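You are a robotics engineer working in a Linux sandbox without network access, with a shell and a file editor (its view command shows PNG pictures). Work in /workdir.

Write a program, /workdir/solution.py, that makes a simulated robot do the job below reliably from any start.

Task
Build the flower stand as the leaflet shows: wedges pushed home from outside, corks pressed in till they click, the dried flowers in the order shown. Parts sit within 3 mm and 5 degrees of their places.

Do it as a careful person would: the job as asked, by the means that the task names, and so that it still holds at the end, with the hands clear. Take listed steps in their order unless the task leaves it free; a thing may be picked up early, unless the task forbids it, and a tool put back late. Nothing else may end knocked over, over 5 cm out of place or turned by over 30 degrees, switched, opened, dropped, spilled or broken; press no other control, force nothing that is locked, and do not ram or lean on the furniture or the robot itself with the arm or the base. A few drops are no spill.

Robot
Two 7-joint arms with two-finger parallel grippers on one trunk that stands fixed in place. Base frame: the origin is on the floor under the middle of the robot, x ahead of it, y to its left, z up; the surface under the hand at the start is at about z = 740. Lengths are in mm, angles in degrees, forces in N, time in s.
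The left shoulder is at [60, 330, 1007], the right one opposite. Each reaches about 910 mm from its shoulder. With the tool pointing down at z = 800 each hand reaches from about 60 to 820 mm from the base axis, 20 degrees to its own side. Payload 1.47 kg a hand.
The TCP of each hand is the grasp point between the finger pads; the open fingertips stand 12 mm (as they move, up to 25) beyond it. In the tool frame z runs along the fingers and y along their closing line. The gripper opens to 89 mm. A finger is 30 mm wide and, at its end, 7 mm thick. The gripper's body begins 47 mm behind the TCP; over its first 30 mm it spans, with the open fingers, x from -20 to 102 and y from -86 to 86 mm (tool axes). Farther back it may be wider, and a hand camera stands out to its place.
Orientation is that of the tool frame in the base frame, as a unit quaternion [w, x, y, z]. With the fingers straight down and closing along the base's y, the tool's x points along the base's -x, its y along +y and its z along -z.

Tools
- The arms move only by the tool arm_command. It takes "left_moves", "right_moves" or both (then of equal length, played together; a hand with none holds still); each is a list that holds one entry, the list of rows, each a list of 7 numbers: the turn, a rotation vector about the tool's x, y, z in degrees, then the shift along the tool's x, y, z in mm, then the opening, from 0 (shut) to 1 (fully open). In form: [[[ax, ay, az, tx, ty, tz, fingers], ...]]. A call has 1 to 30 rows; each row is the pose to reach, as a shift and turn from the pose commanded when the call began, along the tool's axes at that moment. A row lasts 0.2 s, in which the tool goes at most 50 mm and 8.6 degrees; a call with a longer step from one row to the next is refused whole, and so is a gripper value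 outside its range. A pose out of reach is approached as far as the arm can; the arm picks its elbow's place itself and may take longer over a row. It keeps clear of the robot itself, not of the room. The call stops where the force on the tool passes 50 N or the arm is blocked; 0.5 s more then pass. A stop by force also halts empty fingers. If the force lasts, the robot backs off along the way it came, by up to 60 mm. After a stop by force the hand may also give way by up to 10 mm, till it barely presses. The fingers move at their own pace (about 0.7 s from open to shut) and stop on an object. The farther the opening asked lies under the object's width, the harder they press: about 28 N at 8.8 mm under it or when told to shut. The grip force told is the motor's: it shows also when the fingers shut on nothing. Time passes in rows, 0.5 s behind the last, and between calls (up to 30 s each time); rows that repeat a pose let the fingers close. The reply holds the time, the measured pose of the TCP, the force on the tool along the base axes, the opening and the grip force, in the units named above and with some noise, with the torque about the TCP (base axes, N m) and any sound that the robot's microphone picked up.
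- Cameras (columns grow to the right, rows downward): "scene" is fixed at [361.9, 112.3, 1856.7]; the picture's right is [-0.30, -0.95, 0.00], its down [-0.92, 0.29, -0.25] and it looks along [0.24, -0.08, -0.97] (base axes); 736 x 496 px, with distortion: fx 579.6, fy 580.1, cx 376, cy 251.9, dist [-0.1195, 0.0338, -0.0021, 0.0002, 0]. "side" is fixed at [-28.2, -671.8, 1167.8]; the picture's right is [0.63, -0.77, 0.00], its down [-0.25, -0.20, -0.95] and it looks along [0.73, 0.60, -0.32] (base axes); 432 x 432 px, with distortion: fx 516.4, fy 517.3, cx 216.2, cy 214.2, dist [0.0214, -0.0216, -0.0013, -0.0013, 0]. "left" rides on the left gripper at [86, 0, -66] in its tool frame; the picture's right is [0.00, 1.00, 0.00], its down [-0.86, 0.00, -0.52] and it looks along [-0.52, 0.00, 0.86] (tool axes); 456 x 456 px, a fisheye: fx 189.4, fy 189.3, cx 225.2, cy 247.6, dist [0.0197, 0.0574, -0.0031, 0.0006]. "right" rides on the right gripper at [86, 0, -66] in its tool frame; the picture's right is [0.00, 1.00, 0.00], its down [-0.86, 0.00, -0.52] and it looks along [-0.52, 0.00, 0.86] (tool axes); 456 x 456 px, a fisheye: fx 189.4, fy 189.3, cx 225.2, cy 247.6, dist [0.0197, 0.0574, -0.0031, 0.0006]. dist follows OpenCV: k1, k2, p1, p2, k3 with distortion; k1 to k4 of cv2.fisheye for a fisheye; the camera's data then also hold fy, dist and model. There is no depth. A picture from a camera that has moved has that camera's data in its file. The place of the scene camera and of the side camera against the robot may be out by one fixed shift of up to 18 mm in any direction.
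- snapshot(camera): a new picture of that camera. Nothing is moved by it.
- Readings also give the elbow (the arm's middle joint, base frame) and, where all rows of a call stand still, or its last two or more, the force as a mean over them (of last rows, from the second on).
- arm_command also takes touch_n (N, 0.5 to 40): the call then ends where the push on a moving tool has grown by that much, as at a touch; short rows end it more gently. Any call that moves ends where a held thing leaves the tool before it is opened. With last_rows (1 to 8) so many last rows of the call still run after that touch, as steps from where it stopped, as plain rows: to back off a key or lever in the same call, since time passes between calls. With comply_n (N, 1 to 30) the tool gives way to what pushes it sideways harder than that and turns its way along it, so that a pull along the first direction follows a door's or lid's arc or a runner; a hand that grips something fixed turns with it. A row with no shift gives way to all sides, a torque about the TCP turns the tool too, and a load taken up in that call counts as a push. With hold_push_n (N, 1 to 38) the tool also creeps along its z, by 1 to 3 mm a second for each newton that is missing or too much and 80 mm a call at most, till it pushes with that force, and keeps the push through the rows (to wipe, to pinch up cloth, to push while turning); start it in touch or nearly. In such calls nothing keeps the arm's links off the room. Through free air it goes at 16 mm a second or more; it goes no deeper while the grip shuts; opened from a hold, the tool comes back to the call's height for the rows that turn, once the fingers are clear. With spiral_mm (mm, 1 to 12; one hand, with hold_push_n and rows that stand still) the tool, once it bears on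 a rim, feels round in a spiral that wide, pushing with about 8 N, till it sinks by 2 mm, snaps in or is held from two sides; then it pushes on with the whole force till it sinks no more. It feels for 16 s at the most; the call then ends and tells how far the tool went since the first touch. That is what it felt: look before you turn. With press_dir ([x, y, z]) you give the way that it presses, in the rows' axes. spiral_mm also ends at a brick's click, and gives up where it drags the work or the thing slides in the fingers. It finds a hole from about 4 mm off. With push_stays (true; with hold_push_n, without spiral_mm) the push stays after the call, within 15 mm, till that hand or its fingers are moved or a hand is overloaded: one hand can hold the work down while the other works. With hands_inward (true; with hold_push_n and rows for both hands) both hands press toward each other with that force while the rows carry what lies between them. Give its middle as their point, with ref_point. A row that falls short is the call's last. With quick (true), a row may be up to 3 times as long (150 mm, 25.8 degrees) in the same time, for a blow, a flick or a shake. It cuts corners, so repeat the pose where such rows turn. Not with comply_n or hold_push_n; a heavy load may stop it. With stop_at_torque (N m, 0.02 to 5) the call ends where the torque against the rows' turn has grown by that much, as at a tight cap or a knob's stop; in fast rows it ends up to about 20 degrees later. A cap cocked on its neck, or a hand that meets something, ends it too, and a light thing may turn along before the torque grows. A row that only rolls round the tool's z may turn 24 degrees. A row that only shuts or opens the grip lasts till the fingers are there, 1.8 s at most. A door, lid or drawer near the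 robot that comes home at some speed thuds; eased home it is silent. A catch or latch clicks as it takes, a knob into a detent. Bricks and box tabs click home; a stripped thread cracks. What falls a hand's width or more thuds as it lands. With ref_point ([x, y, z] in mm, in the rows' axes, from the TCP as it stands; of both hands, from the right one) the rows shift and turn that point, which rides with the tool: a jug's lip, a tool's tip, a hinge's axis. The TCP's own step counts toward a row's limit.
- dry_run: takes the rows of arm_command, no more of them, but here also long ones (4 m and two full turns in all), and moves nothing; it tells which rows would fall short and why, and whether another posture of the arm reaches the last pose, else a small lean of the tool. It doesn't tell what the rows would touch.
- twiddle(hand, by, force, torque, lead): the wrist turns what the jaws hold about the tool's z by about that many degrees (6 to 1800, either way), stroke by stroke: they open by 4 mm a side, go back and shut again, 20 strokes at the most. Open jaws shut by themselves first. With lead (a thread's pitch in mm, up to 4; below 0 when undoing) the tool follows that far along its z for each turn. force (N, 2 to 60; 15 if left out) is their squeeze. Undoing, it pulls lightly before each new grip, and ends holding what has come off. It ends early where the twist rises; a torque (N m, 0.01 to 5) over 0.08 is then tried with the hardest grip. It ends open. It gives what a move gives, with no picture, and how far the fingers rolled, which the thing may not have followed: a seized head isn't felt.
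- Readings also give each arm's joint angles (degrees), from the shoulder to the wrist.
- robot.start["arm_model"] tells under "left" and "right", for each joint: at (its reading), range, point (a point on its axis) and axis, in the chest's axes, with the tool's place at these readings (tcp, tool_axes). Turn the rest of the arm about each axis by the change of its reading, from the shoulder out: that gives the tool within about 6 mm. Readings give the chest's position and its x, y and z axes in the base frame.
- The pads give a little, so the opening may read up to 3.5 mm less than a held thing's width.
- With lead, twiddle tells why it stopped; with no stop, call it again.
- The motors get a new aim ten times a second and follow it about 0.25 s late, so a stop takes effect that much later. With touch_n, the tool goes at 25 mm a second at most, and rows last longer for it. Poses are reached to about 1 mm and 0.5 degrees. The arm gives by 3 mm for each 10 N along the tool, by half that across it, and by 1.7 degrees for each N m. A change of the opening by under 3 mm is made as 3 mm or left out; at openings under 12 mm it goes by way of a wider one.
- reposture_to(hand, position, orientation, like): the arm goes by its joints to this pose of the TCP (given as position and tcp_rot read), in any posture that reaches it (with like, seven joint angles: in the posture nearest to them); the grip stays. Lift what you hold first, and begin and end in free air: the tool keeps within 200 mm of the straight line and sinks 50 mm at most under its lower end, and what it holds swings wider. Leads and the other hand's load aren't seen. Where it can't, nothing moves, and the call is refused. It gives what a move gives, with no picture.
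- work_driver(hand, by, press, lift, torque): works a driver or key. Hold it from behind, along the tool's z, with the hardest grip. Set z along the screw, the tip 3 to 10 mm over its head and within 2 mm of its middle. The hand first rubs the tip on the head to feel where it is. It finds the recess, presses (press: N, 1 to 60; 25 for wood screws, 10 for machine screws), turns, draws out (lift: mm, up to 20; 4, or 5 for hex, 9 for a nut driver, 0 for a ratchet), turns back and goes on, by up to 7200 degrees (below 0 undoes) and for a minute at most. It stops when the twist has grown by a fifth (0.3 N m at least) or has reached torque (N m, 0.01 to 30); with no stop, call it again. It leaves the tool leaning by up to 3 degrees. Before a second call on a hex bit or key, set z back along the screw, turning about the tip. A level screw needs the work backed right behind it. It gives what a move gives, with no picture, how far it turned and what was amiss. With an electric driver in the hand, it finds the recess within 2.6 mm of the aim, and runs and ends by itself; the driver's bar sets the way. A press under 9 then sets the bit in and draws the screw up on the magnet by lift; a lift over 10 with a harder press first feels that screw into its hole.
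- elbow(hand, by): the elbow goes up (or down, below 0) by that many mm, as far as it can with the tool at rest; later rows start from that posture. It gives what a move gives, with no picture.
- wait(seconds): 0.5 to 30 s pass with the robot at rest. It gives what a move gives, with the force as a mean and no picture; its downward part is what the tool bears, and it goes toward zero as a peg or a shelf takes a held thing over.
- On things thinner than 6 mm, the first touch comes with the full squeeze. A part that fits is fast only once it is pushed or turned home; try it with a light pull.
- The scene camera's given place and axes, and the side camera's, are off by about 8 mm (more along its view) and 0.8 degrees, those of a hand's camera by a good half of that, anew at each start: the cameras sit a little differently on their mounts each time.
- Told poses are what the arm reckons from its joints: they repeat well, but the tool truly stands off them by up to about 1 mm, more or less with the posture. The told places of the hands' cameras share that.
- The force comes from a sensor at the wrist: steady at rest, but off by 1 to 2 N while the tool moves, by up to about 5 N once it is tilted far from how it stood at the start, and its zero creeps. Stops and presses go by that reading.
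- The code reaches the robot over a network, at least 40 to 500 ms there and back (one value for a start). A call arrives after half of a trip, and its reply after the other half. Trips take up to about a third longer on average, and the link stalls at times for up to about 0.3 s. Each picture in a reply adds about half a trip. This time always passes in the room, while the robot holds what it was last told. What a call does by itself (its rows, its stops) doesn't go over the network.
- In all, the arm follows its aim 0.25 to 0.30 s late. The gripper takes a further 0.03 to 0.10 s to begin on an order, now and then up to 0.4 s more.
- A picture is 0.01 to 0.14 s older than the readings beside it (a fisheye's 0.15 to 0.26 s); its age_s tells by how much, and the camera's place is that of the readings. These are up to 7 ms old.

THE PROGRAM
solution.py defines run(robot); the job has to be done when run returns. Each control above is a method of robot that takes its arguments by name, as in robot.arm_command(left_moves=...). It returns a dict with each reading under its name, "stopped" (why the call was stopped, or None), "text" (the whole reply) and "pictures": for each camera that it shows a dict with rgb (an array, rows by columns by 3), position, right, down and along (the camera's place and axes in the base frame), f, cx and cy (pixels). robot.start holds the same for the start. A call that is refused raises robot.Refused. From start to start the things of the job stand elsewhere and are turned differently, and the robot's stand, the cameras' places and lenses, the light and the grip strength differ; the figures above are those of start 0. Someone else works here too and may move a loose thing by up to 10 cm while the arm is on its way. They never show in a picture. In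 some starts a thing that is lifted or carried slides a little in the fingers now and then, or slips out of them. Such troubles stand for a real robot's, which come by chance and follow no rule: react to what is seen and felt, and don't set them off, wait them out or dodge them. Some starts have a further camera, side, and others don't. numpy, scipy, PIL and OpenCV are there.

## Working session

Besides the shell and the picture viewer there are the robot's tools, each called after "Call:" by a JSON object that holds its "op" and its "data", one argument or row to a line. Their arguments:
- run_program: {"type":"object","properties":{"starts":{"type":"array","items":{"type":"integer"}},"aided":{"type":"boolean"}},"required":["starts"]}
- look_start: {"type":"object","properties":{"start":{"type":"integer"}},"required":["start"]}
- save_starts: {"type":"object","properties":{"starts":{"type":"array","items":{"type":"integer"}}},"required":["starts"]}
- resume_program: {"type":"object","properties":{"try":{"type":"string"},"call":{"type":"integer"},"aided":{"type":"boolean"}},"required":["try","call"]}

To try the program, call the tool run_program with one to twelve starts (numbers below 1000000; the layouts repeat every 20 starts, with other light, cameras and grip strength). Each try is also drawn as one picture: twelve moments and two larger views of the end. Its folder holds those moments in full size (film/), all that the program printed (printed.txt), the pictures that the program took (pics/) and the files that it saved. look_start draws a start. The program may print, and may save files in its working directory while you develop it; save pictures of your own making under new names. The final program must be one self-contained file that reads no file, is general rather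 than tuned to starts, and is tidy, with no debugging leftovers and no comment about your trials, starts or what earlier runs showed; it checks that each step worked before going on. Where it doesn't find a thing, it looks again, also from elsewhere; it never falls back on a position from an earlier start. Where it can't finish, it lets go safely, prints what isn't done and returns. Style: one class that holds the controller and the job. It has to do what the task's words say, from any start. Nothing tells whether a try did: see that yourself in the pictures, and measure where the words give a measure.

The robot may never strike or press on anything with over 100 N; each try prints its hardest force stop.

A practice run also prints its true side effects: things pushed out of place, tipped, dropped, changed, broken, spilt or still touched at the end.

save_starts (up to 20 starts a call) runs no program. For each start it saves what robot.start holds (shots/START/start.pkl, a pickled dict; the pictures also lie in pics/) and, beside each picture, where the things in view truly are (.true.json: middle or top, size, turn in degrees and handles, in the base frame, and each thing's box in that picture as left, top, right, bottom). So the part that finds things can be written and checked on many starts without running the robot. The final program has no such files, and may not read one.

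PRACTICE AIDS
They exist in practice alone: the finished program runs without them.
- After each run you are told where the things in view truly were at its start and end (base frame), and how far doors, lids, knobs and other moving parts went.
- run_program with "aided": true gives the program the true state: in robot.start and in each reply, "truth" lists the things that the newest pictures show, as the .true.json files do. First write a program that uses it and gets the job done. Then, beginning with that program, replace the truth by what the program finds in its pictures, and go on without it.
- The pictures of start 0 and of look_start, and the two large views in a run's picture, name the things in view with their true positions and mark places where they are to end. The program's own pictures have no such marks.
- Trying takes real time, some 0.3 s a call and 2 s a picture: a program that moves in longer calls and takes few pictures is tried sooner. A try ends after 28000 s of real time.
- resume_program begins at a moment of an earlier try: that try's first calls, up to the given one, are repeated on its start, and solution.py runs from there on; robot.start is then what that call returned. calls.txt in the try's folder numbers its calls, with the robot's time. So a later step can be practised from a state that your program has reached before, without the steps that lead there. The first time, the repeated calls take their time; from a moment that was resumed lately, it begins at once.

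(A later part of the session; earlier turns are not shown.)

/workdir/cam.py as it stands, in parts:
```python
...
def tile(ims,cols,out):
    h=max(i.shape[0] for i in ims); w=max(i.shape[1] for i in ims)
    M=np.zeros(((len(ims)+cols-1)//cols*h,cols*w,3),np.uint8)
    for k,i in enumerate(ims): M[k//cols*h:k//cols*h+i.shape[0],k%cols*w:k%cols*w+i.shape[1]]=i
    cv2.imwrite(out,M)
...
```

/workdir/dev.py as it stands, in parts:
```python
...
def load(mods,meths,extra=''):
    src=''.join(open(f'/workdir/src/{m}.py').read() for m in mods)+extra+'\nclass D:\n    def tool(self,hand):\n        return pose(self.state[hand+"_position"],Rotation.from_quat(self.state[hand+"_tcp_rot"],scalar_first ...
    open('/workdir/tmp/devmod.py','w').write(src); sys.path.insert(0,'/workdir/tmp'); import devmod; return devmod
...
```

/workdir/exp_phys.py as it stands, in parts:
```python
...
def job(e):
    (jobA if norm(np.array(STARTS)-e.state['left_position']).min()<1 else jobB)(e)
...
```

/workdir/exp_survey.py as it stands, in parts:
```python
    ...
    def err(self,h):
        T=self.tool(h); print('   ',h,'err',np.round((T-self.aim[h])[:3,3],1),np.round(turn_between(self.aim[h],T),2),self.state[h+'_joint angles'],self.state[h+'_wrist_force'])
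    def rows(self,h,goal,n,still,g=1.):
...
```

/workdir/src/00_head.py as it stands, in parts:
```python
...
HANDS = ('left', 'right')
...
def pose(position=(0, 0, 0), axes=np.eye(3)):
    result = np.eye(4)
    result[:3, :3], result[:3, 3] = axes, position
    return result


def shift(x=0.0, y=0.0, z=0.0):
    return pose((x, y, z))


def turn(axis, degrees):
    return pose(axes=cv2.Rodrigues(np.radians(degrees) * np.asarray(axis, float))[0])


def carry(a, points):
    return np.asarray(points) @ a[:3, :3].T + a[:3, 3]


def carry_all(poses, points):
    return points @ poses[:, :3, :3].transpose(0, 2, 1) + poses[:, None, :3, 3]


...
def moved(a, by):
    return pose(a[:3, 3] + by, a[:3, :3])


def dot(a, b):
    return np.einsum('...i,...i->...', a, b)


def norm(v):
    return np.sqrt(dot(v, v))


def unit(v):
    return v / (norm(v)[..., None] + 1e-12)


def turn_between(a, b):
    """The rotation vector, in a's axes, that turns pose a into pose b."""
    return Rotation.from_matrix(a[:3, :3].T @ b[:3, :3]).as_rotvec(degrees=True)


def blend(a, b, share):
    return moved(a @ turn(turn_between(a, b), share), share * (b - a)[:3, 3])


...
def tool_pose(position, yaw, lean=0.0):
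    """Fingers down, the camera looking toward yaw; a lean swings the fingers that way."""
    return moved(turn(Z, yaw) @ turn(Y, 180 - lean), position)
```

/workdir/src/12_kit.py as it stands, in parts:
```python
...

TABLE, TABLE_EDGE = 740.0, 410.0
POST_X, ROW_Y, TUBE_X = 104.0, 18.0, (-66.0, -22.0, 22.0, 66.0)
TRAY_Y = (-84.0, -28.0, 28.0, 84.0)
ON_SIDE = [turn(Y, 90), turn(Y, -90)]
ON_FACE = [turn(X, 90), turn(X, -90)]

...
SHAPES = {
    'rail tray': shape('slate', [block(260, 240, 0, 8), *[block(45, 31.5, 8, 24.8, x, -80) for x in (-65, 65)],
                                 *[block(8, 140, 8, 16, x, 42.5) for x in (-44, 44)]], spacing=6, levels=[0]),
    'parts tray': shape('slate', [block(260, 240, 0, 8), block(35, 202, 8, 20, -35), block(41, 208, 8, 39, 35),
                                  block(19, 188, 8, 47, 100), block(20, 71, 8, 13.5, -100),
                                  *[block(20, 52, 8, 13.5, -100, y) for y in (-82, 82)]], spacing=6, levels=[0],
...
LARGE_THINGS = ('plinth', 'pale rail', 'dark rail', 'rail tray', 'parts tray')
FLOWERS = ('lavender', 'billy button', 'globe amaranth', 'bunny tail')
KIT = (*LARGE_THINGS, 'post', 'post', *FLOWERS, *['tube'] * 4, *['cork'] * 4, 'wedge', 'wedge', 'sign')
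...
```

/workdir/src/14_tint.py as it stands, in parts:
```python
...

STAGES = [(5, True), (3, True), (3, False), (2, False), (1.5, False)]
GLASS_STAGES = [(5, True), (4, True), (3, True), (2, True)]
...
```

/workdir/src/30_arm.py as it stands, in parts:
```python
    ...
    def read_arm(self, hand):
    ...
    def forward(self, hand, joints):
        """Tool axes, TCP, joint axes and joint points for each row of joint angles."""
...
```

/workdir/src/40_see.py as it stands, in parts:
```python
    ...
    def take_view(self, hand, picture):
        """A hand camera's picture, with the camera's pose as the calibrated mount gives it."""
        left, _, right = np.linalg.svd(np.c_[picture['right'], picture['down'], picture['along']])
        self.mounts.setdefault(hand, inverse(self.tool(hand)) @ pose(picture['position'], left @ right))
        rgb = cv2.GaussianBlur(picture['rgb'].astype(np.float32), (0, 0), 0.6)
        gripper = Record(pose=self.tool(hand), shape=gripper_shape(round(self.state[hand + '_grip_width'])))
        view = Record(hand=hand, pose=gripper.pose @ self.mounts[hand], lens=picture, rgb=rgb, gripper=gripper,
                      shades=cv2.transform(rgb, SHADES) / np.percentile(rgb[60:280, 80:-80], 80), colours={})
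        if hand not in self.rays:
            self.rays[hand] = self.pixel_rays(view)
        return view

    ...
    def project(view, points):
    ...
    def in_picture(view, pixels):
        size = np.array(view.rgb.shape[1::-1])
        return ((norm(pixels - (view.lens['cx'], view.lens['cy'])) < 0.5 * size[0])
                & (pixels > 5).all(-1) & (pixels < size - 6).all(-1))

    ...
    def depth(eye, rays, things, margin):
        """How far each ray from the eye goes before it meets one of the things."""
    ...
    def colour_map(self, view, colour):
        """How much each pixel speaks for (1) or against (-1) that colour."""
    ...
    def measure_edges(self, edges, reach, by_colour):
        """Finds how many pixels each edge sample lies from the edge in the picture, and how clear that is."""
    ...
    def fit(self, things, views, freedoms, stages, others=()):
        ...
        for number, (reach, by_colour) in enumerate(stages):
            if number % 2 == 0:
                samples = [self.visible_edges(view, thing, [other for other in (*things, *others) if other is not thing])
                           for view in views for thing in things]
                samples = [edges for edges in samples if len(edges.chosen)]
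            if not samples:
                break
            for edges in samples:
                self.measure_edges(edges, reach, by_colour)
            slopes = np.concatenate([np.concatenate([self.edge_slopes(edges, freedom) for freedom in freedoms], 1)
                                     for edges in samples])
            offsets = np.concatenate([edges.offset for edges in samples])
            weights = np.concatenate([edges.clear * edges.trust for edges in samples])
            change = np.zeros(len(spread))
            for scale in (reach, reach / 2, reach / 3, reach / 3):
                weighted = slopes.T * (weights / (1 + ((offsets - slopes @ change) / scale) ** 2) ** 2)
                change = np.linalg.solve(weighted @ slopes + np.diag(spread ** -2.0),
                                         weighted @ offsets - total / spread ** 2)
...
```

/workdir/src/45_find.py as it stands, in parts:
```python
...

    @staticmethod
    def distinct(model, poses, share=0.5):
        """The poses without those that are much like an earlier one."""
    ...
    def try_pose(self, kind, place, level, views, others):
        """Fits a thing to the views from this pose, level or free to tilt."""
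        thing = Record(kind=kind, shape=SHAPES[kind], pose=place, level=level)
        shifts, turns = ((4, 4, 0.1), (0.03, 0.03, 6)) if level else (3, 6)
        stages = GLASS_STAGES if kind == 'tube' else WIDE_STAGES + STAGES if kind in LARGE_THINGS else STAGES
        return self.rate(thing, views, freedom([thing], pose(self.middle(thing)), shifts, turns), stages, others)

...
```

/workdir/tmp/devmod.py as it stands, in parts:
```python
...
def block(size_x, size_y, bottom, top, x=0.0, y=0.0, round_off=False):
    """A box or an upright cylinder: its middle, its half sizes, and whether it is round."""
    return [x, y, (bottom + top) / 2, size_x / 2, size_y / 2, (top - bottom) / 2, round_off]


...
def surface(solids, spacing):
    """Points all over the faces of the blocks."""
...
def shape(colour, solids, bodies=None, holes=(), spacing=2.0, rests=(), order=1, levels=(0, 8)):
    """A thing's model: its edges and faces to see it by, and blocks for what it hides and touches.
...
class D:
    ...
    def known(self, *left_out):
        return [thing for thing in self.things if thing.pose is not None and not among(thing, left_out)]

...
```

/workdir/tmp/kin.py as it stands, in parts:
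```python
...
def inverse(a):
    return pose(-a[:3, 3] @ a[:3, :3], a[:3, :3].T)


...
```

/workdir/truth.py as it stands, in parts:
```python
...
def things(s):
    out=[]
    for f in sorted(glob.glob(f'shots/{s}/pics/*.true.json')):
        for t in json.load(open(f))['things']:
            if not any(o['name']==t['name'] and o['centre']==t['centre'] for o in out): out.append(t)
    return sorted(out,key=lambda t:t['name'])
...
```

```bash
cd /workdir; cat runs/007_start20/log.txt | cut -c1-200 | head -75; ls runs/007_start20 runs/007_start20/pics | head -30; cat tmp/kin.py | head -40
```

```text
  3 post at        t9 l p [600.6 280.9 852.9] err [-0.4 -0.1 -0.1] [0.  0.  0.1] F [0.1, 0.1, 0.0] w 40.5 0.1  
  4 grip           t11 l p [600.7 280.9 853.2] err [-0.3 -0.1  0.2] [ 0.1 -0.   0.1] F [0.1, 0.1, 0.2] w 16.1 28.0  
  9 post touch     t17 l p [470.3  38.7 850.4] err [-0.1 -0.2  1.4] [ 0.1  0.1 -0.2] F [-0.1, -0.2, 2.6] w 16.1 27.3  
 10 drag           t21 l p [524.9 -85.1 850.2] err [-0.1 -0.1 -0.2] [-0.2  0.   0. ] F [0.1, -0.2, -0.8] w 16.3 27.3  
 11 grip           t23 l p [524.9 -85.1 850.3] err [-0.1 -0.1 -0.1] [-0.2  0.   0.2] F [0.0, 0.1, 0.0] w 40.5 0.1  
      truth stepped post [523.0, -85.0, 800.0] -92.0 0 rel [104.4  17.7 800. ]
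      truth stepped post [739.0, 156.0, 794.0] -156.0 0 rel [-143.9  225.1  794. ]
 16 post at        t30 l p [738.6 155.7 844.6] err [-0.4 -0.3 -0.4] [-0.   0.2  0.1] F [0.0, 0.1, -0.2] w 40.5 0.0  
 17 grip           t32 l p [738.7 155.7 845.3] err [-0.3 -0.3  0.3] [0.1 0.2 0.1] F [0.0, 0.1, 0.0] w 16.1 27.8  
 22 post touch     t40 l p [531.3 123.  850.7] err [ 0.1 -0.6  1.7] [0.1 0.2 0.1] F [-1.1, 0.4, 3.3] w 16.1 27.9  
 23 post push10    t41 l p [531.6 122.9 850.6] err [ 0.4 -0.7  1.6] [0.  0.2 0.1] F [-2.3, 0.6, 8.8] w 16.1 28.1  
 24 pull           t43 l p [530.6 123.6 857.7] err [-1.   0.7 -0.9] [-0.1 -0.1 -0. ] F [-0.2, -0.7, -0.1] w 16.1 27.8  
 25 back           t44 l p [530.4 123.7 850.7] err [-1.2  0.8  0.1] [-0.  -0.1 -0. ] F [-0.7, -0.2, 2.0] w 16.1 27.5  
 26 post push30    t46 l p [534.1 122.9 848.2] err [ 2.5  0.  -2.4] [-0.1  0.7 -0.1] F [-7.4, 4.4, 27.2] w 16.1 27.7  
 27 pull           t48 l p [529.4 124.6 854.7] err [-4.7  1.7 -1.5] [ 0.1 -0.8  0.1] F [-0.2, -0.1, -0.4] w 16.1 28.2  
 28 back           t49 l p [529.5 124.6 847.8] err [-4.6  1.7 -0.4] [ 0.1 -0.8  0.1] F [-1.7, 0.7, 3.2] w 16.1 28.4  
 29 grip           t50 l p [529.7 124.3 846.2] err [-4.4  1.4 -2. ] [ 0.1 -0.8  0.1] F [-0.1, 0.1, 0.2] w 40.5 0.1  
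      truth stepped post [522.0, -83.0, 800.0] -90.0 0 rel [103.7  17.8 800. ]
      truth stepped post [526.0, 125.0, 800.0] -92.0 0 rel [-104.3   18.2  800. ]
 34 rail at        t58 l p [668.6 416.9 780.1] err [-0.4 -0.1 -0.3] [-0.1  0.   0.1] F [0.1, 0.1, 0.1] w 64.4 0.1  
 35 grip           t60 l p [668.7 417.  780.6] err [-0.3  0.   0.2] [-0.1  0.   0.1] F [0.0, 0.1, 0.1] w 48.1 28.2  
 38 hover          t65 l p [523.5  20.8 882.3] err [-0.5  0.1 -0.1] [-0.1  0.1 -0.2] F [0.0, 0.0, -0.5] w 48.1 28.0  
      truth dark rail [524.0, 21.0, 863.0] -91.0 0 rel [-3.00e-01  1.80e+01  8.63e+02]
 40 touch          t68 l p [524.5  20.6 843.8] err [ 0.5  0.2 40.4] [-0.1  0.1 -0.2] F [0.2, 0.0, -0.4] w 48.1 28.4  (left hand): the force on the tool changed by as much as was asked; the commanded p
 41 spiral         t88 l p [529.1  21.8 805.9] err [  4.6   1.2 -38.1] [ 0.3 -0.   0.3] F [-2.0, 1.5, 7.9] w 48.1 27.4  {'the left tool went since the first touch': [4.2, 1.5, -0.6]}
 42 dark rail push20 t90 l p [529.3  21.6 805.9] err [-0.2  0.1  4.3] [0. 0. 0.] F [-5.9, 5.0, 19.6] w 48.1 27.8  
 43 pull           t91 l p [526.2  23.3 809.9] err [-3.1  1.7 -2. ] [-0.2 -0.2 -0.5] F [0.9, -0.1, -0.4] w 48.1 28.0  
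 44 back           t93 l p [527.   23.1 805.7] err [-2.3  1.5 -0.2] [-0.1 -0.1 -0.3] F [0.7, 0.5, 2.5] w 48.1 28.4  
 45 grip           t94 l p [525.6  23.  803.7] err [-3.7  1.4 -2.2] [-0.1 -0.1 -0.3] F [0.0, 0.2, -0.1] w 63.7 0.0  
      truth dark rail [527.0, 23.0, 787.0] -91.0 0 rel [ -1.3  17.  787. ]
 50 rail at        t101 l p [640.8 337.  780.1] err [-0.2  0.  -0.3] [-0.  -0.1  0.1] F [-0.2, 0.3, 0.0] w 63.7 0.0  
 51 grip           t103 l p [640.9 337.  780.3] err [-0.1  0.  -0.1] [0.  0.  0.1] F [-0.5, 0.3, -0.1] w 48.1 28.1  
 54 hover          t108 l p [527.5  21.8 882. ] err [-0.5  0.1 -0.4] [-0.2  0.1 -0.1] F [-0.2, 0.2, 0.0] w 0.0 23.3  
      truth pale rail [644.0, 337.0, 761.0] -19.0 0 rel [-317.3  128.5  761. ]
 56 touch          t111 l p [528.2  21.5 841.1] err [ 0.2 -0.2 -0.3] [-0.2  0.1 -0.1] F [-0.2, 0.2, 0.1] w 0.0 22.4  
 57 pale rail push20 t112 l p [528.7  21.5 816.1] err [  0.7  -0.2 -25.3] [ 0.   0.2 -0.1] F [-2.0, 1.5, 7.3] w 0.0 21.5  
 58 pull           t114 l p [527.6  22.5 821.1] err [-1.1  1.  -1. ] [-0.2 -0.1  0.1] F [-0.1, 0.4, -0.3] w 0.0 22.8  
 59 back           t115 l p [527.8  22.2 816.2] err [-0.9  0.7  0.1] [-0.1 -0.1  0.1] F [-0.1, 0.1, 1.5] w 0.0 22.1  
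 60 grip           t117 l p [527.7  21.9 815.5] err [-1.   0.4 -0.6] [-0.2 -0.2  0.1] F [-0.3, 0.2, -0.1] w 63.9 0.2  
      truth pale rail [644.0, 337.0, 761.0] -19.0 0 rel [-317.3  128.5  761. ]
 66 wedge at       t128 r p [ 500.  -164.9  782.4] err [0.  0.1 0.3] [-0.   0.  -0.2] F [-0.1, -0.2, 0.3] w 22.1 0.1  
 67 grip           t130 r p [ 499.8 -165.   781.9] err [-0.2  0.  -0.2] [-0.   0.  -0.2] F [0.0, -0.1, 0.0] w 6.4 27.2  
 70 wedge hover    t137 r p [ 525.5 -136.1  865.1] err [ 0.3  0.2 -0. ] [0.  0.  0.1] F [-0.1, 0.0, 0.1] w 6.0 26.9  
      truth wedge [526.0, -113.0, 842.0] -91.0 0 rel [134.7  18.4 842. ]
      truth wedge [457.0, -297.0, 750.0] 78.0 0 rel [319.9 -47.4 750. ]
 73 wedge in       t140 r p [ 524.9 -126.6  865.1] err [-0.2 -0.3 -0. ] [0.  0.  0.1] F [-0.2, -0.3, 0.1] w 6.0 27.2  
 74 wedge in       t141 r p [ 525.  -116.3  865. ] err [-0.2 -0.  -0.1] [0.  0.  0.1] F [0.2, -0.4, -0.2] w 6.0 27.9  
 75 wedge in       t143 r p [ 525.4 -106.1  864.6] err [-0.   0.2 -0.5] [0.  0.  0.1] F [-0.2, -0.5, -0.1] w 6.0 27.7  
      truth wedge [526.0, -83.0, 841.0] -91.0 0 rel [104.7  17.8 841. ]
      truth wedge [457.0, -297.0, 750.0] 78.0 0 rel [319.9 -47.4 750. ]
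 77 grip           t144 r p [ 525.5 -106.2  864.7] err [ 0.1  0.1 -0.4] [0.  0.  0.1] F [-0.2, -0.5, 0.0] w 22.1 0.1  
 81 pinch at       t151 r p [526.  -94.4 866.4] err [ 0.  -0.1 -0.1] [ 0.1 -0.2 -0.1] F [0.3, -0.2, 0.1] w 62.1 0.1  
 82 pinch36        t152 r p [525.9 -94.4 866.6] err [-0.1 -0.1  0.1] [ 0.2 -0.2 -0.1] F [0.3, -0.3, 0.4] w 36.1 0.4  
 83 pinch30        t153 r p [526.2 -94.3 867.6] err [ 0.2 -0.   1.1] [ 0.1 -0.1 -0.1] F [0.0, -0.4, 2.5] w 30.8 1.8  
 84 pinch0         t159 r p [526.4 -95.1 868.1] err [ 0.4 -0.8  1.6] [-0.3 -0.1 -0.1] F [-0.2, -1.5, 3.5] w 29.7 28.3  
 85 grip           t160 r p [525.5 -94.3 866. ] err [-0.5 -0.  -0.5] [ 0.   0.2 -0.1] F [0.1, -0.3, 0.2] w 49.7 0.0  
      truth wedge [526.0, -85.0, 840.0] -91.0 4 rel [106.7  17.9 840. ]
      truth wedge [457.0, -297.0, 750.0] 78.0 0 rel [319.9 -47.4 750. ]
 90 wedge at       t168 r p [ 461.6 -274.6  774.3] err [-0.2 -0.1  0.2] [-0.2  0.   0.2] F [0.2, -0.1, 0.2] w 22.8 0.0  
 91 grip           t170 r p [ 461.6 -274.8  774.2] err [-0.2 -0.3  0.1] [-0.2  0.   0.2] F [0.2, -0.4, 0.0] w 6.0 27.3  
 94 wedge hover    t176 r p [530.6 179.5 864.3] err [-0.2 -0.2 -0.8] [ 0.1 -0.1 -0. ] F [0.3, -0.4, 0.1] w 6.0 27.4  
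      truth wedge [526.0, -85.0, 840.0] -91.0 4 rel [106.7  17.9 840. ]
      truth wedge [530.0, 157.0, 841.0] 89.0 0 rel [-135.3   17.6  841. ]
 97 wedge in       t179 r p [531.  169.6 865.6] err [ 0.1 -0.1  0.5] [ 0.2 -0.  -0. ] F [-0.1, -0.4, 0.1] w 6.0 27.5  
 98 wedge in       t180 r p [530.6 159.7 865.4] err [-0.2  0.   0.3] [ 0.2 -0.  -0. ] F [0.2, -0.2, 0.1] w 6.0 27.1  
 99 wedge in       t181 r p [530.3 149.1 865. ] err [-0.3 -0.6 -0.1] [ 0.1 -0.1 -0. ] F [0.0, 0.0, -0.3] w 6.0 26.7  
      truth wedge [526.0, -85.0, 840.0] -91.0 4 rel [106.7  17.9 840. ]
      truth wedge [530.0, 127.0, 841.0] 89.0 0 rel [-105.3   18.2  841. ]
101 grip           t183 r p [530.4 149.3 865. ] err [-0.2 -0.4 -0.1] [ 0.2 -0.  -0. ] F [0.0, 0.0, 0.2] w 22.1 0.0  
105 pinch at       t189 r p [529.7 137.6 865.8] err [-0.3 -0.1 -0.7] [ 0.1 -0.1 -0.2] F [-0.1, 0.1, 0.2] w 62.1 0.1  
106 pinch36        t191 r p [529.7 137.5 865.9] err [-0.3 -0.2 -0.6] [ 0.1 -0.1 -0.2] F [0.1, 0.1, 0.3] w 36.1 0.6  
107 pinch30        t192 r p [529.7 137.4 865.9] err [-0.3 -0.3 -0.6] [ 0.1 -0.1 -0.2] F [0.1, -0.2, 0.3] w 29.9 0.1  
108 pinch0         t198 r p [529.8 137.5 866. ] err [-0.2 -0.2 -0.5] [ 0.2 -0.1 -0.1] F [0.1, 0.0, 0.5] w 29.9 27.9  
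109 grip           t199 r p [529.7 137.4 866. ] err [-0.3 -0.3 -0.5] [ 0.2 -0.1 -0.1] F [0.2, 0.1, 0.0] w 49.9 0.0  
      truth wedge [526.0, -84.0, 840.0] -91.0 3 rel [105.7  17.8 840. ]
runs/007_start20:
calls.txt
film
film.png
log.txt
pics
printed.txt
shots.pkl
solution.py

runs/007_start20/pics:
000_left.json
000_left.png
000_right.json
000_right.png
000_scene.json
000_scene.png
000_side.json
000_side.png
010_left.json
010_left.png
016_left.json
016_left.png
026_left.json
026_left.png
038_left.json
038_left.png
048_left.json
048_left.png
059_left.json
"""Builds the flower stand of the leaflet with a two-armed robot.

Lengths are in mm, angles in degrees and forces in N. A pose is a 4x4 matrix in the base frame.
"""
from types import SimpleNamespace as Record

import cv2
import numpy as np
from scipy import ndimage
from scipy.spatial.transform import Rotation

HANDS = ('left', 'right')
X, Y, Z = np.eye(3)


# ---------------------------------------------------------------- geometry

def pose(position=(0, 0, 0), axes=np.eye(3)):
    result = np.eye(4)
    result[:3, :3], result[:3, 3] = axes, position
    return result


def shift(x=0.0, y=0.0, z=0.0):
    return pose((x, y, z))


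def turn(axis, degrees):
    return pose(axes=cv2.Rodrigues(np.radians(degrees) * np.asarray(axis, float))[0])


def inverse(a):
    return pose(-a[:3, 3] @ a[:3, :3], a[:3, :3].T)


def carry(a, points):
    return np.asarray(points) @ a[:3, :3].T + a[:3, 3]


def moved(a, by):
```

```bash
cd /workdir; for s in 0 20 40; do echo == $s; grep -E "wedge|pinch" runs/007_start$s/log.txt | cut -c1-150 | grep -v -E "457.0|wedge at" | tail -32; done | grep -E "==|truth|pinch0|pinch30"; for s in 60 80 100; do grep -E "truth billy|truth glass tube .63" runs/007_start$s/log.txt; done; python3 - <<'E'
import pickle,numpy as np
from scipy.spatial.transform import Rotation as R
np.set_printoptions(precision=2,suppress=True)
sh=pickle.load(open('runs/007_start20/shots.pkl','rb'))
for i,(c,p,s,t) in enumerate(sh):
    T=R.from_quat(s[c+'_tcp_rot'],scalar_first=True).as_matrix(); C=np.c_[p['right'],p['down'],p['along']]
    print(i,c,T.T@(p['position']-s[c+'_position']),R.from_matrix(T.T@C).as_rotvec(degrees=True))
E
```

```text
== 0
      truth wedge [517.0, -116.0, 841.0] -92.0 1 rel [135.5  17.7 841. ]
      truth wedge [518.0, -86.0, 841.0] -92.0 1 rel [105.4  17.7 841. ]
 85 pinch30        t170 r p [517.9 -96.  867. ] err [-0.   0.6  0.5] [ 0.2 -0.1 -0.2] F [0.2, 2.0, 0.7] w 30.4 0.0  
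 86 pinch0         t175 r p [518.  -95.6 866.9] err [0.1 1.  0.4] [ 0.3 -0.1 -0.3] F [0.4, 2.3, 2.6] w 30.0 28.0  
      truth wedge [518.0, -89.0, 840.0] -92.0 0 rel [108.4  17.8 840. ]
      truth wedge [518.0, -88.0, 840.0] -92.0 0 rel [107.4  17.8 840. ]
      truth wedge [526.0, 154.0, 841.0] 88.0 1 rel [-134.7   17.3  841. ]
      truth wedge [515.0, -114.0, 841.0] -93.0 0 rel [112.5  16.9 841. ]
      truth wedge [526.0, 124.0, 841.0] 88.0 1 rel [-125.8   19.6  841. ]
109 pinch30        t204 r p [524.1 113.8 866.1] err [ 0.1 -0.5 -0.4] [0.1 0.1 0.1] F [0.0, -0.4, 0.4] w 30.0 0.1  
110 pinch0         t205 r p [524.1 113.6 866.3] err [ 0.1 -0.7 -0.2] [-0.2  0.2 -0.1] F [1.4, -1.3, 0.4] w 16.4 27.8  
      truth wedge [517.0, -103.0, 840.0] -92.0 0 rel [108.4  17.8 840. ]
      truth wedge [487.0, 139.0, 743.0] -3.0 90 rel [-132.4  -20.6  743. ]
== 20
      truth wedge [526.0, -113.0, 842.0] -91.0 0 rel [134.7  18.4 842. ]
      truth wedge [526.0, -83.0, 841.0] -91.0 0 rel [104.7  17.8 841. ]
 83 pinch30        t153 r p [526.2 -94.3 867.6] err [ 0.2 -0.   1.1] [ 0.1 -0.1 -0.1] F [0.0, -0.4, 2.5] w 30.8 1.8  
 84 pinch0         t159 r p [526.4 -95.1 868.1] err [ 0.4 -0.8  1.6] [-0.3 -0.1 -0.1] F [-0.2, -1.5, 3.5] w 29.7 28.3  
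      truth wedge [526.0, -85.0, 840.0] -91.0 4 rel [106.7  17.9 840. ]
      truth wedge [526.0, -85.0, 840.0] -91.0 4 rel [106.7  17.9 840. ]
      truth wedge [530.0, 157.0, 841.0] 89.0 0 rel [-135.3   17.6  841. ]
      truth wedge [526.0, -85.0, 840.0] -91.0 4 rel [106.7  17.9 840. ]
      truth wedge [530.0, 127.0, 841.0] 89.0 0 rel [-105.3   18.2  841. ]
107 pinch30        t192 r p [529.7 137.4 865.9] err [-0.3 -0.3 -0.6] [ 0.1 -0.1 -0.2] F [0.1, -0.2, 0.3] w 29.9 0.1  
108 pinch0         t198 r p [529.8 137.5 866. ] err [-0.2 -0.2 -0.5] [ 0.2 -0.1 -0.1] F [0.1, 0.0, 0.5] w 29.9 27.9  
      truth wedge [526.0, -84.0, 840.0] -91.0 3 rel [105.7  17.8 840. ]
      truth wedge [530.0, 129.0, 839.0] 89.0 0 rel [-107.3   18.1  839. ]
== 40
      truth wedge [526.0, -113.0, 841.0] -91.0 0 rel [135.7  17.4 841. ]
      truth wedge [528.0, -83.0, 841.0] -91.0 0 rel [105.7  18.8 841. ]
 84 pinch30        t149 r p [526.6 -93.  866.9] err [-0.4  0.3  0.4] [-0.1  0.2  0.1] F [0.1, 1.0, 0.5] w 30.4 0.6  
 85 pinch0         t155 r p [526.5 -92.6 866.9] err [-0.5  0.7  0.4] [0.1 0.2 0.1] F [-0.3, 1.7, -0.4] w 29.6 28.1  
      truth wedge [528.0, -86.0, 840.0] -91.0 0 rel [108.7  18.9 840. ]
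      truth wedge [528.0, -86.0, 840.0] -91.0 0 rel [108.7  18.9 840. ]
      truth wedge [531.0, 157.0, 841.0] 89.0 1 rel [-134.3   17.7  841. ]
      truth wedge [525.0, -111.0, 841.0] -92.0 0 rel [112.4  18.9 841. ]
      truth wedge [532.0, 128.0, 841.0] 89.0 1 rel [-126.7   17.6  841. ]
108 pinch30        t187 r p [531.9 116.9 866.3] err [-0.1 -0.4 -0.2] [-0.  -0.1 -0.1] F [-0.2, -0.4, -0.1] w 30.0 0.5  
109 pinch0         t188 r p [532.1 116.6 866.5] err [ 0.1 -0.7 -0. ] [-0.2  0.  -0.1] F [0.5, -1.1, 0.7] w 16.4 27.7  
      truth wedge [525.0, -100.0, 840.0] -92.0 0 rel [108.4  18.8 840. ]
      truth wedge [519.0, 145.0, 743.0] 46.0 90 rel [-136.2    4.2  743. ]
      truth glass tube [636.0, -298.0, 794.0] -16.0 0 rel [-96.6 335.7 794. ]
      truth billy button stem [700.0, -184.0, 935.0] -87.0 1 rel [-148.4  215.7  935. ]
      truth billy button stem [636.0, -299.0, 935.0] -87.0 1 rel [-96.7 336.7 935. ]
      truth billy button stem [635.0, -299.0, 861.0] -87.0 1 rel [-95.7 336.8 861. ]
      truth billy button stem [634.0, -298.0, 823.0] -101.0 6 rel [-94.6 335.9 823. ]
      truth glass tube [635.0, -299.0, 794.0] -16.0 0 rel [-95.7 336.8 794. ]
      truth billy button stem [700.0, -185.0, 935.0] -87.0 1 rel [-148.5  216.7  935. ]
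      truth billy button stem [635.0, -299.0, 935.0] -87.0 1 rel [-95.7 336.8 935. ]
      truth billy button stem [635.0, -300.0, 862.0] -87.0 1 rel [-95.8 337.8 862. ]
      truth billy button stem [634.0, -298.0, 823.0] -83.0 4 rel [-94.6 335.9 823. ]
      truth glass tube [636.0, -298.0, 794.0] -16.0 0 rel [-96.6 335.7 794. ]
      truth billy button stem [698.0, -185.0, 935.0] -89.0 0 rel [-146.5  216.9  935. ]
      truth billy button stem [635.0, -299.0, 935.0] -89.0 0 rel [-95.7 336.8 935. ]
      truth billy button stem [635.0, -298.0, 862.0] -89.0 0 rel [-95.6 335.8 862. ]
      truth billy button stem [633.0, -298.0, 823.0] -86.0 5 rel [-93.6 336.1 823. ]
0 left [ 86.93  -0.14 -66.77] [-24.5  -24.39  87.52]
1 left [ 86.76   0.91 -65.75] [-24.42 -24.52  87.53]
2 left [ 86.41   0.59 -66.83] [-24.37 -24.41  87.51]
3 left [ 86.72   0.78 -66.43] [-24.41 -24.41  87.47]
4 left [ 87.    -0.34 -66.88] [-24.44 -24.36  87.49]
5 left [ 87.4   -0.51 -66.5 ] [-24.5  -24.31  87.47]
6 left [ 87.3   -0.47 -66.78] [-24.37 -24.43  87.53]
7 left [ 86.91   0.01 -66.4 ] [-24.41 -24.38  87.46]
8 right [ 86.19  -1.11 -65.6 ] [-24.41 -24.42  87.6 ]
9 right [ 86.2   -1.01 -65.6 ] [-24.4  -24.44  87.58]
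10 right [ 86.3   -1.01 -65.6 ] [-24.42 -24.4   87.6 ]
11 right [ 85.61   0.33 -65.29] [-24.51 -24.46  87.51]
12 right [ 86.4   -0.96 -65.72] [-24.38 -24.37  87.53]
13 right [ 86.5   -1.16 -65.82] [-24.37 -24.35  87.53]
14 right [ 86.4   -0.67 -64.8 ] [-24.38 -24.45  87.52]
15 right [ 85.18   0.07 -65.77] [-24.39 -24.29  87.49]
```

```bash
cd /workdir; python3 - <<'E'
p='src/14_tint.py'; s=open(p).read()
s=s[:s.index("STAGES = [")].rstrip()+'''

# The stages of a fit: how many pixels far it looks for an edge, and whether by colour or else by shade.
FINE_STAGES = [(4, False), (3, False), (2, False), (1.5, False)]
STAGES = [(5, True), (3, True), (3, False), (2, False), (1.5, False)]
WIDE_STAGES = [(14, True), (12, True), (10, True), (7, True), *STAGES]
'''
open(p,'w').write(s)
p='src/40_see.py'; s=open(p).read()
s=s.replace("self.measure_edges(edges, reach, by_colour)\n","self.measure_edges(edges, reach, by_colour or edges.thing.kind == 'tube')\n")
s=s.replace("round(self.state[hand + '_grip_width'])","round(self.width(hand))")
s+='''
    def fill(self, thing, views):
        """By what share more of the thing's area in view shows its colour than not."""
        points, normals = carry(thing.pose, thing.shape.faces.points), thing.shape.faces.normals @ thing.pose[:3, :3].T
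        gain = total = 0
        for view in views:
            eye, pixels = view.pose[:3, 3], self.project(view, points)
            rays = unit(points - eye)
            free = self.depth(eye, rays, [*self.known(thing), view.gripper], 0.5) > norm(points - eye) - 2
            areas = np.maximum(-dot(normals, rays), 0) * free * self.in_picture(view, pixels)
            gain += areas @ cv2.remap(self.colour_map(view, thing.shape.colour), pixels[None], None, cv2.INTER_LINEAR)[0]
            total += areas.sum()
        return gain / (total + 60)
'''
open(p,'w').write(s)
p='src/45_find.py'; s=open(p).read()
s=s.replace("stages = GLASS_STAGES if kind == 'tube' else WIDE_STAGES + STAGES if kind in LARGE_THINGS else STAGES","stages = WIDE_STAGES if kind in LARGE_THINGS else STAGES")
open(p,'w').write(s)
E
cat > src/15_free.py <<'E'


def freedom(members, frame, shifts, turns):
    """A way for things or views to move together in a fit, with the spread to expect along the frame's axes."""
    return Record(members=members, frame=frame, motion=pose(), spread=np.r_[shifts * np.ones(3), turns * np.ones(3)])


def among(thing, things):
    return any(thing is other for other in things)


# ---------------------------------------------------------------- the arms

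JOINT_LIMITS = np.array([[-170, -110, -170, 24, -170, -85, -169], [170, 110, 170, 168, 170, 170, 169]])
EASY_JOINTS = np.array([[-120, -60, -70, 42, -95, 10, -150], [120, 75, 70, 150, 95, 130, 150]])
JOINT_WEIGHTS = np.array([0, 0, 1.2, 0, 0.5, 0, 0.02]) * 1e-4
WIDEST, STAND_OFF, ARMS_APART = 89.0, 60.0, 190.0
AT_EASE = {'left': tool_pose((260, 480, 1080), 215), 'right': tool_pose((260, -480, 1080), 145)}
SURVEYED = {'left': np.array([600.0, 280, 1030]), 'right': np.array([600.0, -280, 1030])}
SURVEY_ROUND = np.array([(-130, -220, 0), (80, -190, 0), (120, 0, 0), (70, 200, 0), (-130, 220, 0)])
MAP_CORNER, MAP_SIZE = np.array([100, -800]), np.array([900, 1600])


def fingertip(opening):
    """How far the fingertips stand beyond the TCP at this opening."""
    return np.sqrt(55 ** 2 - (opening / 2 - 9) ** 2) - 30


@lru_cache(maxsize=None)
def gripper_shape(opening):
    """Blocks for the finger plates and their ribs, then for the links, the body, the camera and the wrist."""
    tip, half = fingertip(opening), opening / 2
    fingers = [(32, 7, tip - 42, tip, 3.5), (16, 7, tip - 42, tip - 6, 10.5), (32, 22, tip - 54, tip - 36, 12),
               (32, 38, -50, tip - 52, 19)]
    solids = [block(*sizes, y=side * (half + out)) for *sizes, out in fingers for side in (-1, 1)]
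    solids += [block(64, 106, -150, -47, x=7), block(34, 34, -80, -44, x=94), block(40, 30, -80, -60, x=58),
               block(30, 44, -128, -82, x=-47), rod(100, -270, -150)]
    return Record(solids=np.array(solids, float), middle=np.array([15.0, 0, -60]), radius=125.0)


@lru_cache(maxsize=None)
def gripper_cloud(opening, shut_to, coming=0.0):
    """Points on all that the gripper sweeps as it comes so far along its axis and shuts to that width."""
    solids = gripper_shape(opening).solids + np.array([0, 0, -coming / 2, 0, 0, coming / 2, 0])
    fingers = np.r_[solids[:4], gripper_shape(shut_to).solids[:2]]
    return np.r_[surface(fingers, 5.5), surface(solids[4:], 12)].astype(np.float32)


def cells(points):
    """Where the points fall in a flattened height map of square millimetres."""
    row, column = (np.clip(points[..., k] - MAP_CORNER[k], 0, MAP_SIZE[k] - 1).astype(np.int32) for k in (0, 1))
    return row * MAP_SIZE[1] + column
E
cat > src/17_grasp.py <<'E'


# ---------------------------------------------------------------- grasps and seats

def grasps(width, rows, frame=pose(), cost=0.0, plays=(10, 6)):
    """Ways to hold a thing, with the fingers closing along the frame's y and the camera on either side.

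    A row holds the tool's tilt toward the frame's x, the x and z of a point on the fingertips' edge, how far the
    edge's middle lies from that point, and how far short of its seat the thing is let go; None where it can't be
    seated in this grasp. A play is how much wider than the thing the fingers open.
    """
    return [Record(pose=frame @ shift(x, 0, z) @ turn(Y, 180 + tilt) @ shift(aside) @ turn(Z, side)
                   @ shift(z=-fingertip(width)), width=width, opening=width + play, short=short,
                   cost=cost + 1.5 * (play < plays[0]))
            for tilt, x, z, aside, short in rows for side in (0, 180) for play in plays]


def stem_grasps(neck):
    """By the stalk, just under the head; the fingers stop above the cork, and the flower slides the rest."""
    rows = [(90, -10, neck - 2.5, -16, 136.5 - neck), (75, -9, neck - 5, -16, 138 - neck)]
    return grasps(3, rows, plays=[13]) + grasps(3, [(90, -3.5, neck - 3, -16, 137 - neck)], cost=3, plays=[13])


ACROSS, BACK_ACROSS = turn(Z, -90), turn(Z, 90)
WEDGE_ENDS = [(90, -1.8, 1.5, 16, None), (90, -1.8, 0, 4, None), (90, -1.8, 12, -16, None)]
RAIL_GRASPS = (grasps(48, [(0, 0, -2, 0, 0), (15, 0, 0, 0, 0), (30, 0, 2, 0, 0)], plays=(12, 6))
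               + grasps(48, [(0, 0, 1.5, 0, 0), (15, 0, 5.5, 0, 0)], cost=1, plays=(12, 6))
               + grasps(48, [(0, 40, 1.5, 0, 0)], cost=3))
GRASPS = {
    'post': (grasps(16, [(0, 0, 80, 0, 0), (15, 0, 82, 0, 0), (30, 0, 84, 0, 0)], ACROSS, plays=(14, 6))
             + grasps(20, [(0, 0, 80, 0, 0), (15, 0, 82, 0, 0), (30, 0, 86, 0, 0)], cost=0.5, plays=(14, 6))
             + grasps(20, [(30, -6.5, 88, -16, 0), (45, -6.5, 91, -16, 0), (60, -6.5, 100, -16, 0),
                           (90, -6.5, 108, -16, 0)], cost=1)
             + grasps(30, [(90, -6.5, 54, 0, None), (120, -6.5, 46, 16, None), (135, -6.5, 53, 16, None)], cost=1)
             + grasps(16, [(45, -8, 85, -16, 0), (90, -8, 55, 0, None)], ACROSS, cost=2, plays=[10])),
    'dark rail': RAIL_GRASPS,
    'pale rail': RAIL_GRASPS,
    'wedge': (grasps(6, [(0, -3, 7.5, -16, 0), (-15, 1.5, 4, -16, 0), (15, -3, 11, -16, 0)])
              + grasps(6, [(0, -3, 11, -16, 0), (-15, 1.5, 7, -16, 0), (-30, 6.5, 4, -16, 0), (-30, 6.5, 7, -16, 0),
                           (30, -3, 17.5, -16, 0)], cost=1.5, plays=[10])
              + grasps(6, [(0, 13, 7.5, 16, None), (-18, 0, 8, 0, None), (18, 0, 10, 0, None), (90, -4, 10, 0, None),
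                           (150, 7, 13, 0, None)], cost=1, plays=[10])
              + [grasp for frame in (ACROSS, BACK_ACROSS) for grasp in
                 grasps(38, WEDGE_ENDS, shift(-5) @ frame, plays=(8, 5))
                 + grasps(20, [(90, -1.8, z, 0, None) for z in (0, -10, 10)], shift(7, 0, 10) @ frame @ turn(X, 90),
                          cost=1, plays=[8])]),
    'tube': (grasps(25, [(0, 0, 72, 0, 0), (15, 0, 75, 0, 0), (30, 0, 76, 6, 0)])
             + grasps(25, [(30, -10.5, 81, -16, 5), (45, -10.5, 87, -16, 6), (60, -10.5, 92, -16, 6),
                           (90, -10.5, 99, -16, 3)], cost=1, plays=[7])
             + grasps(25, [(90, -8, 50, 0, None), (120, -10.5, 40, 16, None), (135, -10.5, 46, 16, None)], plays=[8])),
    'cork': (grasps(28, [(0, 0, 1.5, 0, 0), (15, 8, 1.5, 16, 0)])
             + grasps(28, [(30, 4.5, 1.5, 16, 0), (30, 8.7, -2, 16, 0), (45, 5, -1.5, 16, 0), (60, -2, 0.5, 16, 0),
                           (180, 0, 9.5, 0, None), (135, 6, 9.5, -16, None), (90, -6, 5, 0, None)], cost=1, plays=[8])),
    **{flower: stem_grasps(SHAPES[flower].neck) for flower in FLOWERS},
    'sign': (grasps(56, [(20, 10, 12.5, 16, 0), (30, 4, 12.5, 16, 0), (45, 2, 12.5, 16, 0), (60, -3, 12.5, 16, 0)], ACROSS)
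             + grasps(56, [(0, 0, 12.5, 0, None), (90, -1, 1.5, 16, None), (-90, 1, 1.5, -16, None)], ACROSS, plays=[8])),
}
PINCHES = grasps(30, [(tilt, 0, 14, 0, 0) for tilt in (0, -15, 15, -30, 30)], shift(-1) @ ACROSS, plays=[28])
PRESSES = grasps(0, [(0, 0, 11, 0, 0), (12, 8, 11, 16, 0), (25, 8, 11, 16, 0)], plays=[0])
DRAGS = [grasp for frame, width in ((pose(), 20), (turn(Z, 180), 20), (ACROSS, 16), (BACK_ACROSS, 16))
         for grasp in grasps(width, [(0, 0, 80, 0, 0), (15, 0, 82, 0, 0)], frame, plays=[12])]


def fitting(seats, into, entry, slack, parked):
    """How a kind of part goes on the stand, and on the table.

    That is: its seats in the plinth's frame, the kind of part that takes it, from where it comes to its seat, the
    shifts and turns that it can make there, and the ways in which it may be put down for a new grasp.
    """
    return Record(seats=seats, into=into, entry=np.array(entry, float), slack=slack, parked=parked)


STEPS = {
    'post': fitting([shift(x, ROW_Y, 6) for x in (-POST_X, POST_X)], 'plinth', 26 * Z, (0.2, (0.5, 0.5, 0.7)),
                    [pose(), turn(Y, 90)]),
    'dark rail': fitting([shift(0, ROW_Y, 42)], 'plinth', 82 * Z, (0.4, 0.15), [pose()]),
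    'pale rail': fitting([shift(0, ROW_Y, 80)], 'plinth', 44 * Z, (0.5, 0.15), [pose()]),
    'wedge': fitting([shift(0, ROW_Y, 90) @ turn(Z, angle) @ shift(POST_X + 8) for angle in (0, 180)], 'post',
                     (28, 0, 1.8), ((3, 0.3, 0.5), 1.5), [turn(X, 8), turn(X, -8), pose(), *ON_FACE]),
    'tube': fitting([shift(x, ROW_Y, 22) for x in TUBE_X], 'pale rail', 78 * Z, (0.3, 0.3), [turn(Y, 90)]),
    'cork': fitting([shift(x, ROW_Y, 114) for x in TUBE_X], 'tube', 19 * Z, (0.6, 1.0), [pose(), turn(Y, 90)]),
    **{flower: fitting([shift(x, ROW_Y, 25)], 'cork', 112 * Z, ((1.5, 1.5, 1), (2.5, 2.5, 0.1)), [turn(Y, 85)])
       for flower, x in zip(FLOWERS, TUBE_X)},
    'sign': fitting([shift(0, -38, 12)], 'plinth', 19 * Z, (0.5, (2, 0.2, 0.5)), [pose(), *ON_FACE]),
}
WEDGE_SHORT, DETOUR = 7.0, 14.0
E
cat > src/25_init.py <<'E'


class StandBuilder:
    """The controller of both arms, and the job. A RuntimeError stands for a setback from which it goes on."""

    def __init__(self, robot):
        self.robot, self.state, self.random = robot, robot.start, np.random.default_rng(0)
        self.arms = {hand: self.read_arm(hand) for hand in HANDS}
        self.openings = dict.fromkeys(HANDS, WIDEST)
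        self.mounts, self.rays, self.whites = {}, {}, {}
        self.things = [Record(kind=kind, shape=SHAPES[kind], pose=None, level=True, clear=False, last=None, seat=None,
                              home=False) for kind in KIT]
        self.plinth, self.load, self.clicked = self.things[0], None, False
        self.sure, self.surveys, self.setbacks = 0.4, 0, 0

E
cat > src/32_move.py <<'E'

    # ------------------------------------------------------------ moving

    def tool(self, hand):
        axes = Rotation.from_quat(np.roll(self.state[hand + '_tcp_rot'], -1)).as_matrix()
        return pose(self.state[hand + '_position'], axes)

    def joints(self, hand):
        return np.array(self.state[hand + '_joint angles'])

    def width(self, hand):
        return self.state[hand + '_grip_width']

    def command(self, control, **arguments):
        """Makes a call that moves the robot, and follows what the hand holds."""
        self.state = control(**arguments)
        self.after_call(control, arguments)  #DBG
        self.clicked |= any(sound in str(self.state.get('heard')) for sound in ('snap', 'click'))
        if self.load:
            hand, thing = self.load.hand, self.load.thing
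            thing.pose = self.tool(hand) @ inverse(self.load.grasp.pose)
            if self.width(hand) < self.load.width / 2:
                self.load = None
                self.lose(thing)
                raise RuntimeError(f'the {thing.kind} slipped out of the fingers')

    def go(self, hand, *goals, pace=44.0, **options):
        """Moves the tool straight from goal to goal, by so many mm a row; returns how far it ends from the last."""
        steps, last = [], self.tool(hand)
        for goal in goals:
            count = int(max(apart(last, goal) / pace, norm(turn_between(last, goal)) / 7.8)) + 1
            steps, last = steps + [blend(last, goal, (k + 1) / count) for k in range(count)], goal
        for some in np.array_split(steps, (len(steps) + 21) // 22):
            start = self.tool(hand)
            rows = [[*turn_between(start, step), *(inverse(start) @ step)[:3, 3], self.openings[hand] / WIDEST]
                    for step in some]
            self.command(self.robot.arm_command, **{hand + '_moves': [np.round(rows, 3).tolist()]}, **options)
            if self.state['stopped'] or apart(self.tool(hand), some[-1]) > 5:
                break
        return apart(self.tool(hand), last)

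    def grip(self, hand, opening):
        self.openings[hand] = opening
        self.go(hand, self.tool(hand))

    def feel(self, hand, goal, force):
        """Goes slowly toward the goal till the tool meets something; returns how far it ends from the goal."""
        return self.go(hand, goal, pace=5, touch_n=force)

    def push_down(self, hand, force, aside=np.zeros(3), **options):
        tool = self.tool(hand)
        self.go(hand, *[moved(tool, aside * share) for share in (0.4, 0.8, 1, 1)], hold_push_n=force,
                press_dir=(-tool[2, :3]).round(4).tolist(), **options)

    @staticmethod
    def relief(things):
        """Height maps of the table, the leaflet and these things; each has them wider by a further margin."""
        x = np.arange(MAP_SIZE[0]) + MAP_CORNER[0]
        ground = np.select([x < TABLE_EDGE - 10, x < LEAFLET + 35], [0, TABLE], TABLE + 1.7 * (x - LEAFLET))
        heights = np.repeat(ground, MAP_SIZE[1]).astype(np.float32)
        for thing in things:
            points = carry(thing.pose, thing.shape.cloud).astype(np.float32)
            np.maximum.at(heights, cells(points), points[:, 2])
        maps = [cv2.dilate(heights.reshape(MAP_SIZE), None)]
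        for size in (5, 7, 13):
            maps.append(cv2.dilate(maps[-1], cv2.getStructuringElement(cv2.MORPH_ELLIPSE, (size, size))))
        return maps

    @staticmethod
    def headroom(heights, poses, cloud):
        """For each pose, how far the cloud stays above the height map."""
        points = carry_all(np.asarray(poses, np.float32), cloud)
        return (points[..., 2] - heights.ravel()[cells(points)]).min(1)

    def bulk(self, hand):
        """Points on the gripper and on what it holds, in the tool's frame."""
        cloud = gripper_cloud(round(max(self.width(hand), self.openings[hand])),
                              round(self.width(hand) if self.load else self.openings[hand]))
        if self.load and self.load.hand == hand:
            cloud = np.r_[cloud, carry(inverse(self.load.grasp.pose), self.load.thing.shape.cloud[::5])]
        return cloud.astype(np.float32)

    def obstacles(self):
        return self.known(self.load.thing) if self.load else self.known()

    def safe_height(self):
        """The height to keep above while things stand in unknown places."""
        heights = [thing.shape.corners[:, 2].max() + 25 for thing in self.things if thing.pose is None]
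        return TABLE + max(heights, default=0)

    def nearness(self, hand, joints):
        """For each posture of this arm, how far it is from the other arm."""
        bones = []
        for side, angles in ((hand, joints), (other_hand(hand), self.joints(other_hand(hand))[None])):
            frame, tcp, _, points = self.forward(side, angles)
            chain = np.stack([points[:, 3], points[:, 5], tcp - 200 * frame[..., 2], tcp, tcp + frame @ (95, 0, -60)], 1)
            bones.append(np.concatenate([chain[:, 1:] + share * (chain[:, :-1] - chain[:, 1:])
                                         for share in (0, 0.33, 0.67)], 1))
        return norm(bones[0][:, :, None] - bones[1][0]).min((1, 2))

    def ascent(self, hand, start, joints):
        """Poses and postures straight above this one; higher up they draw in where the arm is too short."""
        inward = unit((self.arms[hand].points[0] - start[:3, 3]) * (1, 1, 0))
        poses, postures, pulls = [start], [joints], np.array([0, 8, 16, 28])
        for step in range(12):
            options = [moved(poses[-1], 25 * Z + pull * inward) for pull in pulls[:4 if step > 1 else 1]]
            found, strain = self.postures(hand, options, postures[-1])
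            best = np.argmin(strain + 0.1 * pulls[:len(options)])
            if np.isinf(strain[best]) or poses[-1][2, 3] > 1150:
                break
            poses, postures = poses + [options[best]], postures + [found[best]]
        return np.array(poses), np.array(postures)

    def travel(self, hand, goal, like=None):
        """Takes the hand to a pose in free air: up, across as low as is clear, and down."""
        (joints,), (strain,) = self.postures(hand, [goal], like)
        if np.isinf(strain):
            raise RuntimeError('a pose is out of reach')
        (ups, leaving), (downs, coming) = self.ascent(hand, self.tool(hand), self.joints(hand)), self.ascent(hand, goal, joints)
        heights, cloud = self.relief(self.obstacles())[-1], self.bulk(hand)
        lowest = [carry_all(poses, cloud)[..., 2].min(1) for poses in (ups, downs)]
        for level in self.safe_height() + np.arange(0, 400, 15):
            up, down = (min(np.searchsorted(low, level), len(low) - 1) for low in lowest)
            postures = np.linspace(leaving[up], coming[down], 41)
            across = self.tool_poses(hand, postures)
            across[:, :3, 3] += np.linspace((ups[up] - across[0])[:3, 3], (downs[down] - across[-1])[:3, 3], 41)
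            if self.headroom(heights, across, cloud).min() > 15:
                break
        else:
            raise RuntimeError('there is no clear way')
        if self.nearness(hand, np.r_[postures, coming[:down]]).min() < ARMS_APART and goal is not AT_EASE[hand]:
            self.travel(other_hand(hand), AT_EASE[other_hand(hand)])
        way_up, way_down = thin_out(ups[:up + 1]), thin_out(downs[down::-1])
        change = np.abs(coming[down] - leaving[up])
        plain = postures[:, 5].min() > 15 and change[2] < 25 and change[4] < 70 and abs(joints[6]) < 160
        if not plain or self.go(hand, *way_up, ups[up], *thin_out(across), downs[down], *way_down, goal) > 4:
            if plain and self.state['stopped'] and 'force' in self.state['stopped']:
                raise RuntimeError('the hand met something on its way')
            if self.tool(hand)[2, 3] < ups[up][2, 3] - 5 and not plain:
                self.go(hand, *way_up)
            self.command(self.robot.reposture_to, hand=hand, position=downs[down][:3, 3].tolist(),
                         orientation=np.roll(Rotation.from_matrix(downs[down][:3, :3]).as_quat(), 1).tolist(),
                         like=coming[down].tolist())
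            if apart(self.tool(hand), downs[down]) > 5 or down and self.go(hand, *way_down, goal) > 4:
                raise RuntimeError('the hand did not get there')
E
python3 - <<'E'
p='/workdir/src/00_head.py'; s=open(p).read()
s=s.replace('''def turn_between(a, b):''','''def apart(a, b):
    return norm(a[:3, 3] - b[:3, 3])


def turn_between(a, b):''')
s=s.rstrip()+'''


def thin_out(poses):
    """As few of the poses after the first as leave each within one row's step of the one before."""
    kept = [poses[0]]
    for place, after in zip(poses[1:], poses[2:]):
        if apart(kept[-1], after) > 43 or norm(turn_between(kept[-1], after)) > 7.7:
            kept.append(place)
    return [*kept[1:], *poses[1:][-1:]]


def other_hand(hand):
    return HANDS[hand == 'left']
'''
open(p,'w').write(s)
p='/workdir/src/12_kit.py'; s=open(p).read()
s=s.replace("TABLE, TABLE_EDGE = 740.0, 410.0","TABLE, TABLE_EDGE, LEAFLET = 740.0, 410.0, 850.0").replace("ON_SIDE = [turn(Y, 90), turn(Y, -90)]\n","")
open(p,'w').write(s)
p='/workdir/src/30_arm.py'; s=open(p).read()
s=s.replace('''    @staticmethod
    def strain(''','''    def tool_poses(self, hand, joints):
        poses = np.tile(pose(), (len(joints), 1, 1))
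        poses[:, :3, :3], poses[:, :3, 3], _, _ = self.forward(hand, joints)
        return poses

    @staticmethod
    def strain(''')
open(p,'w').write(s)
E
```

```text
(no output)
```

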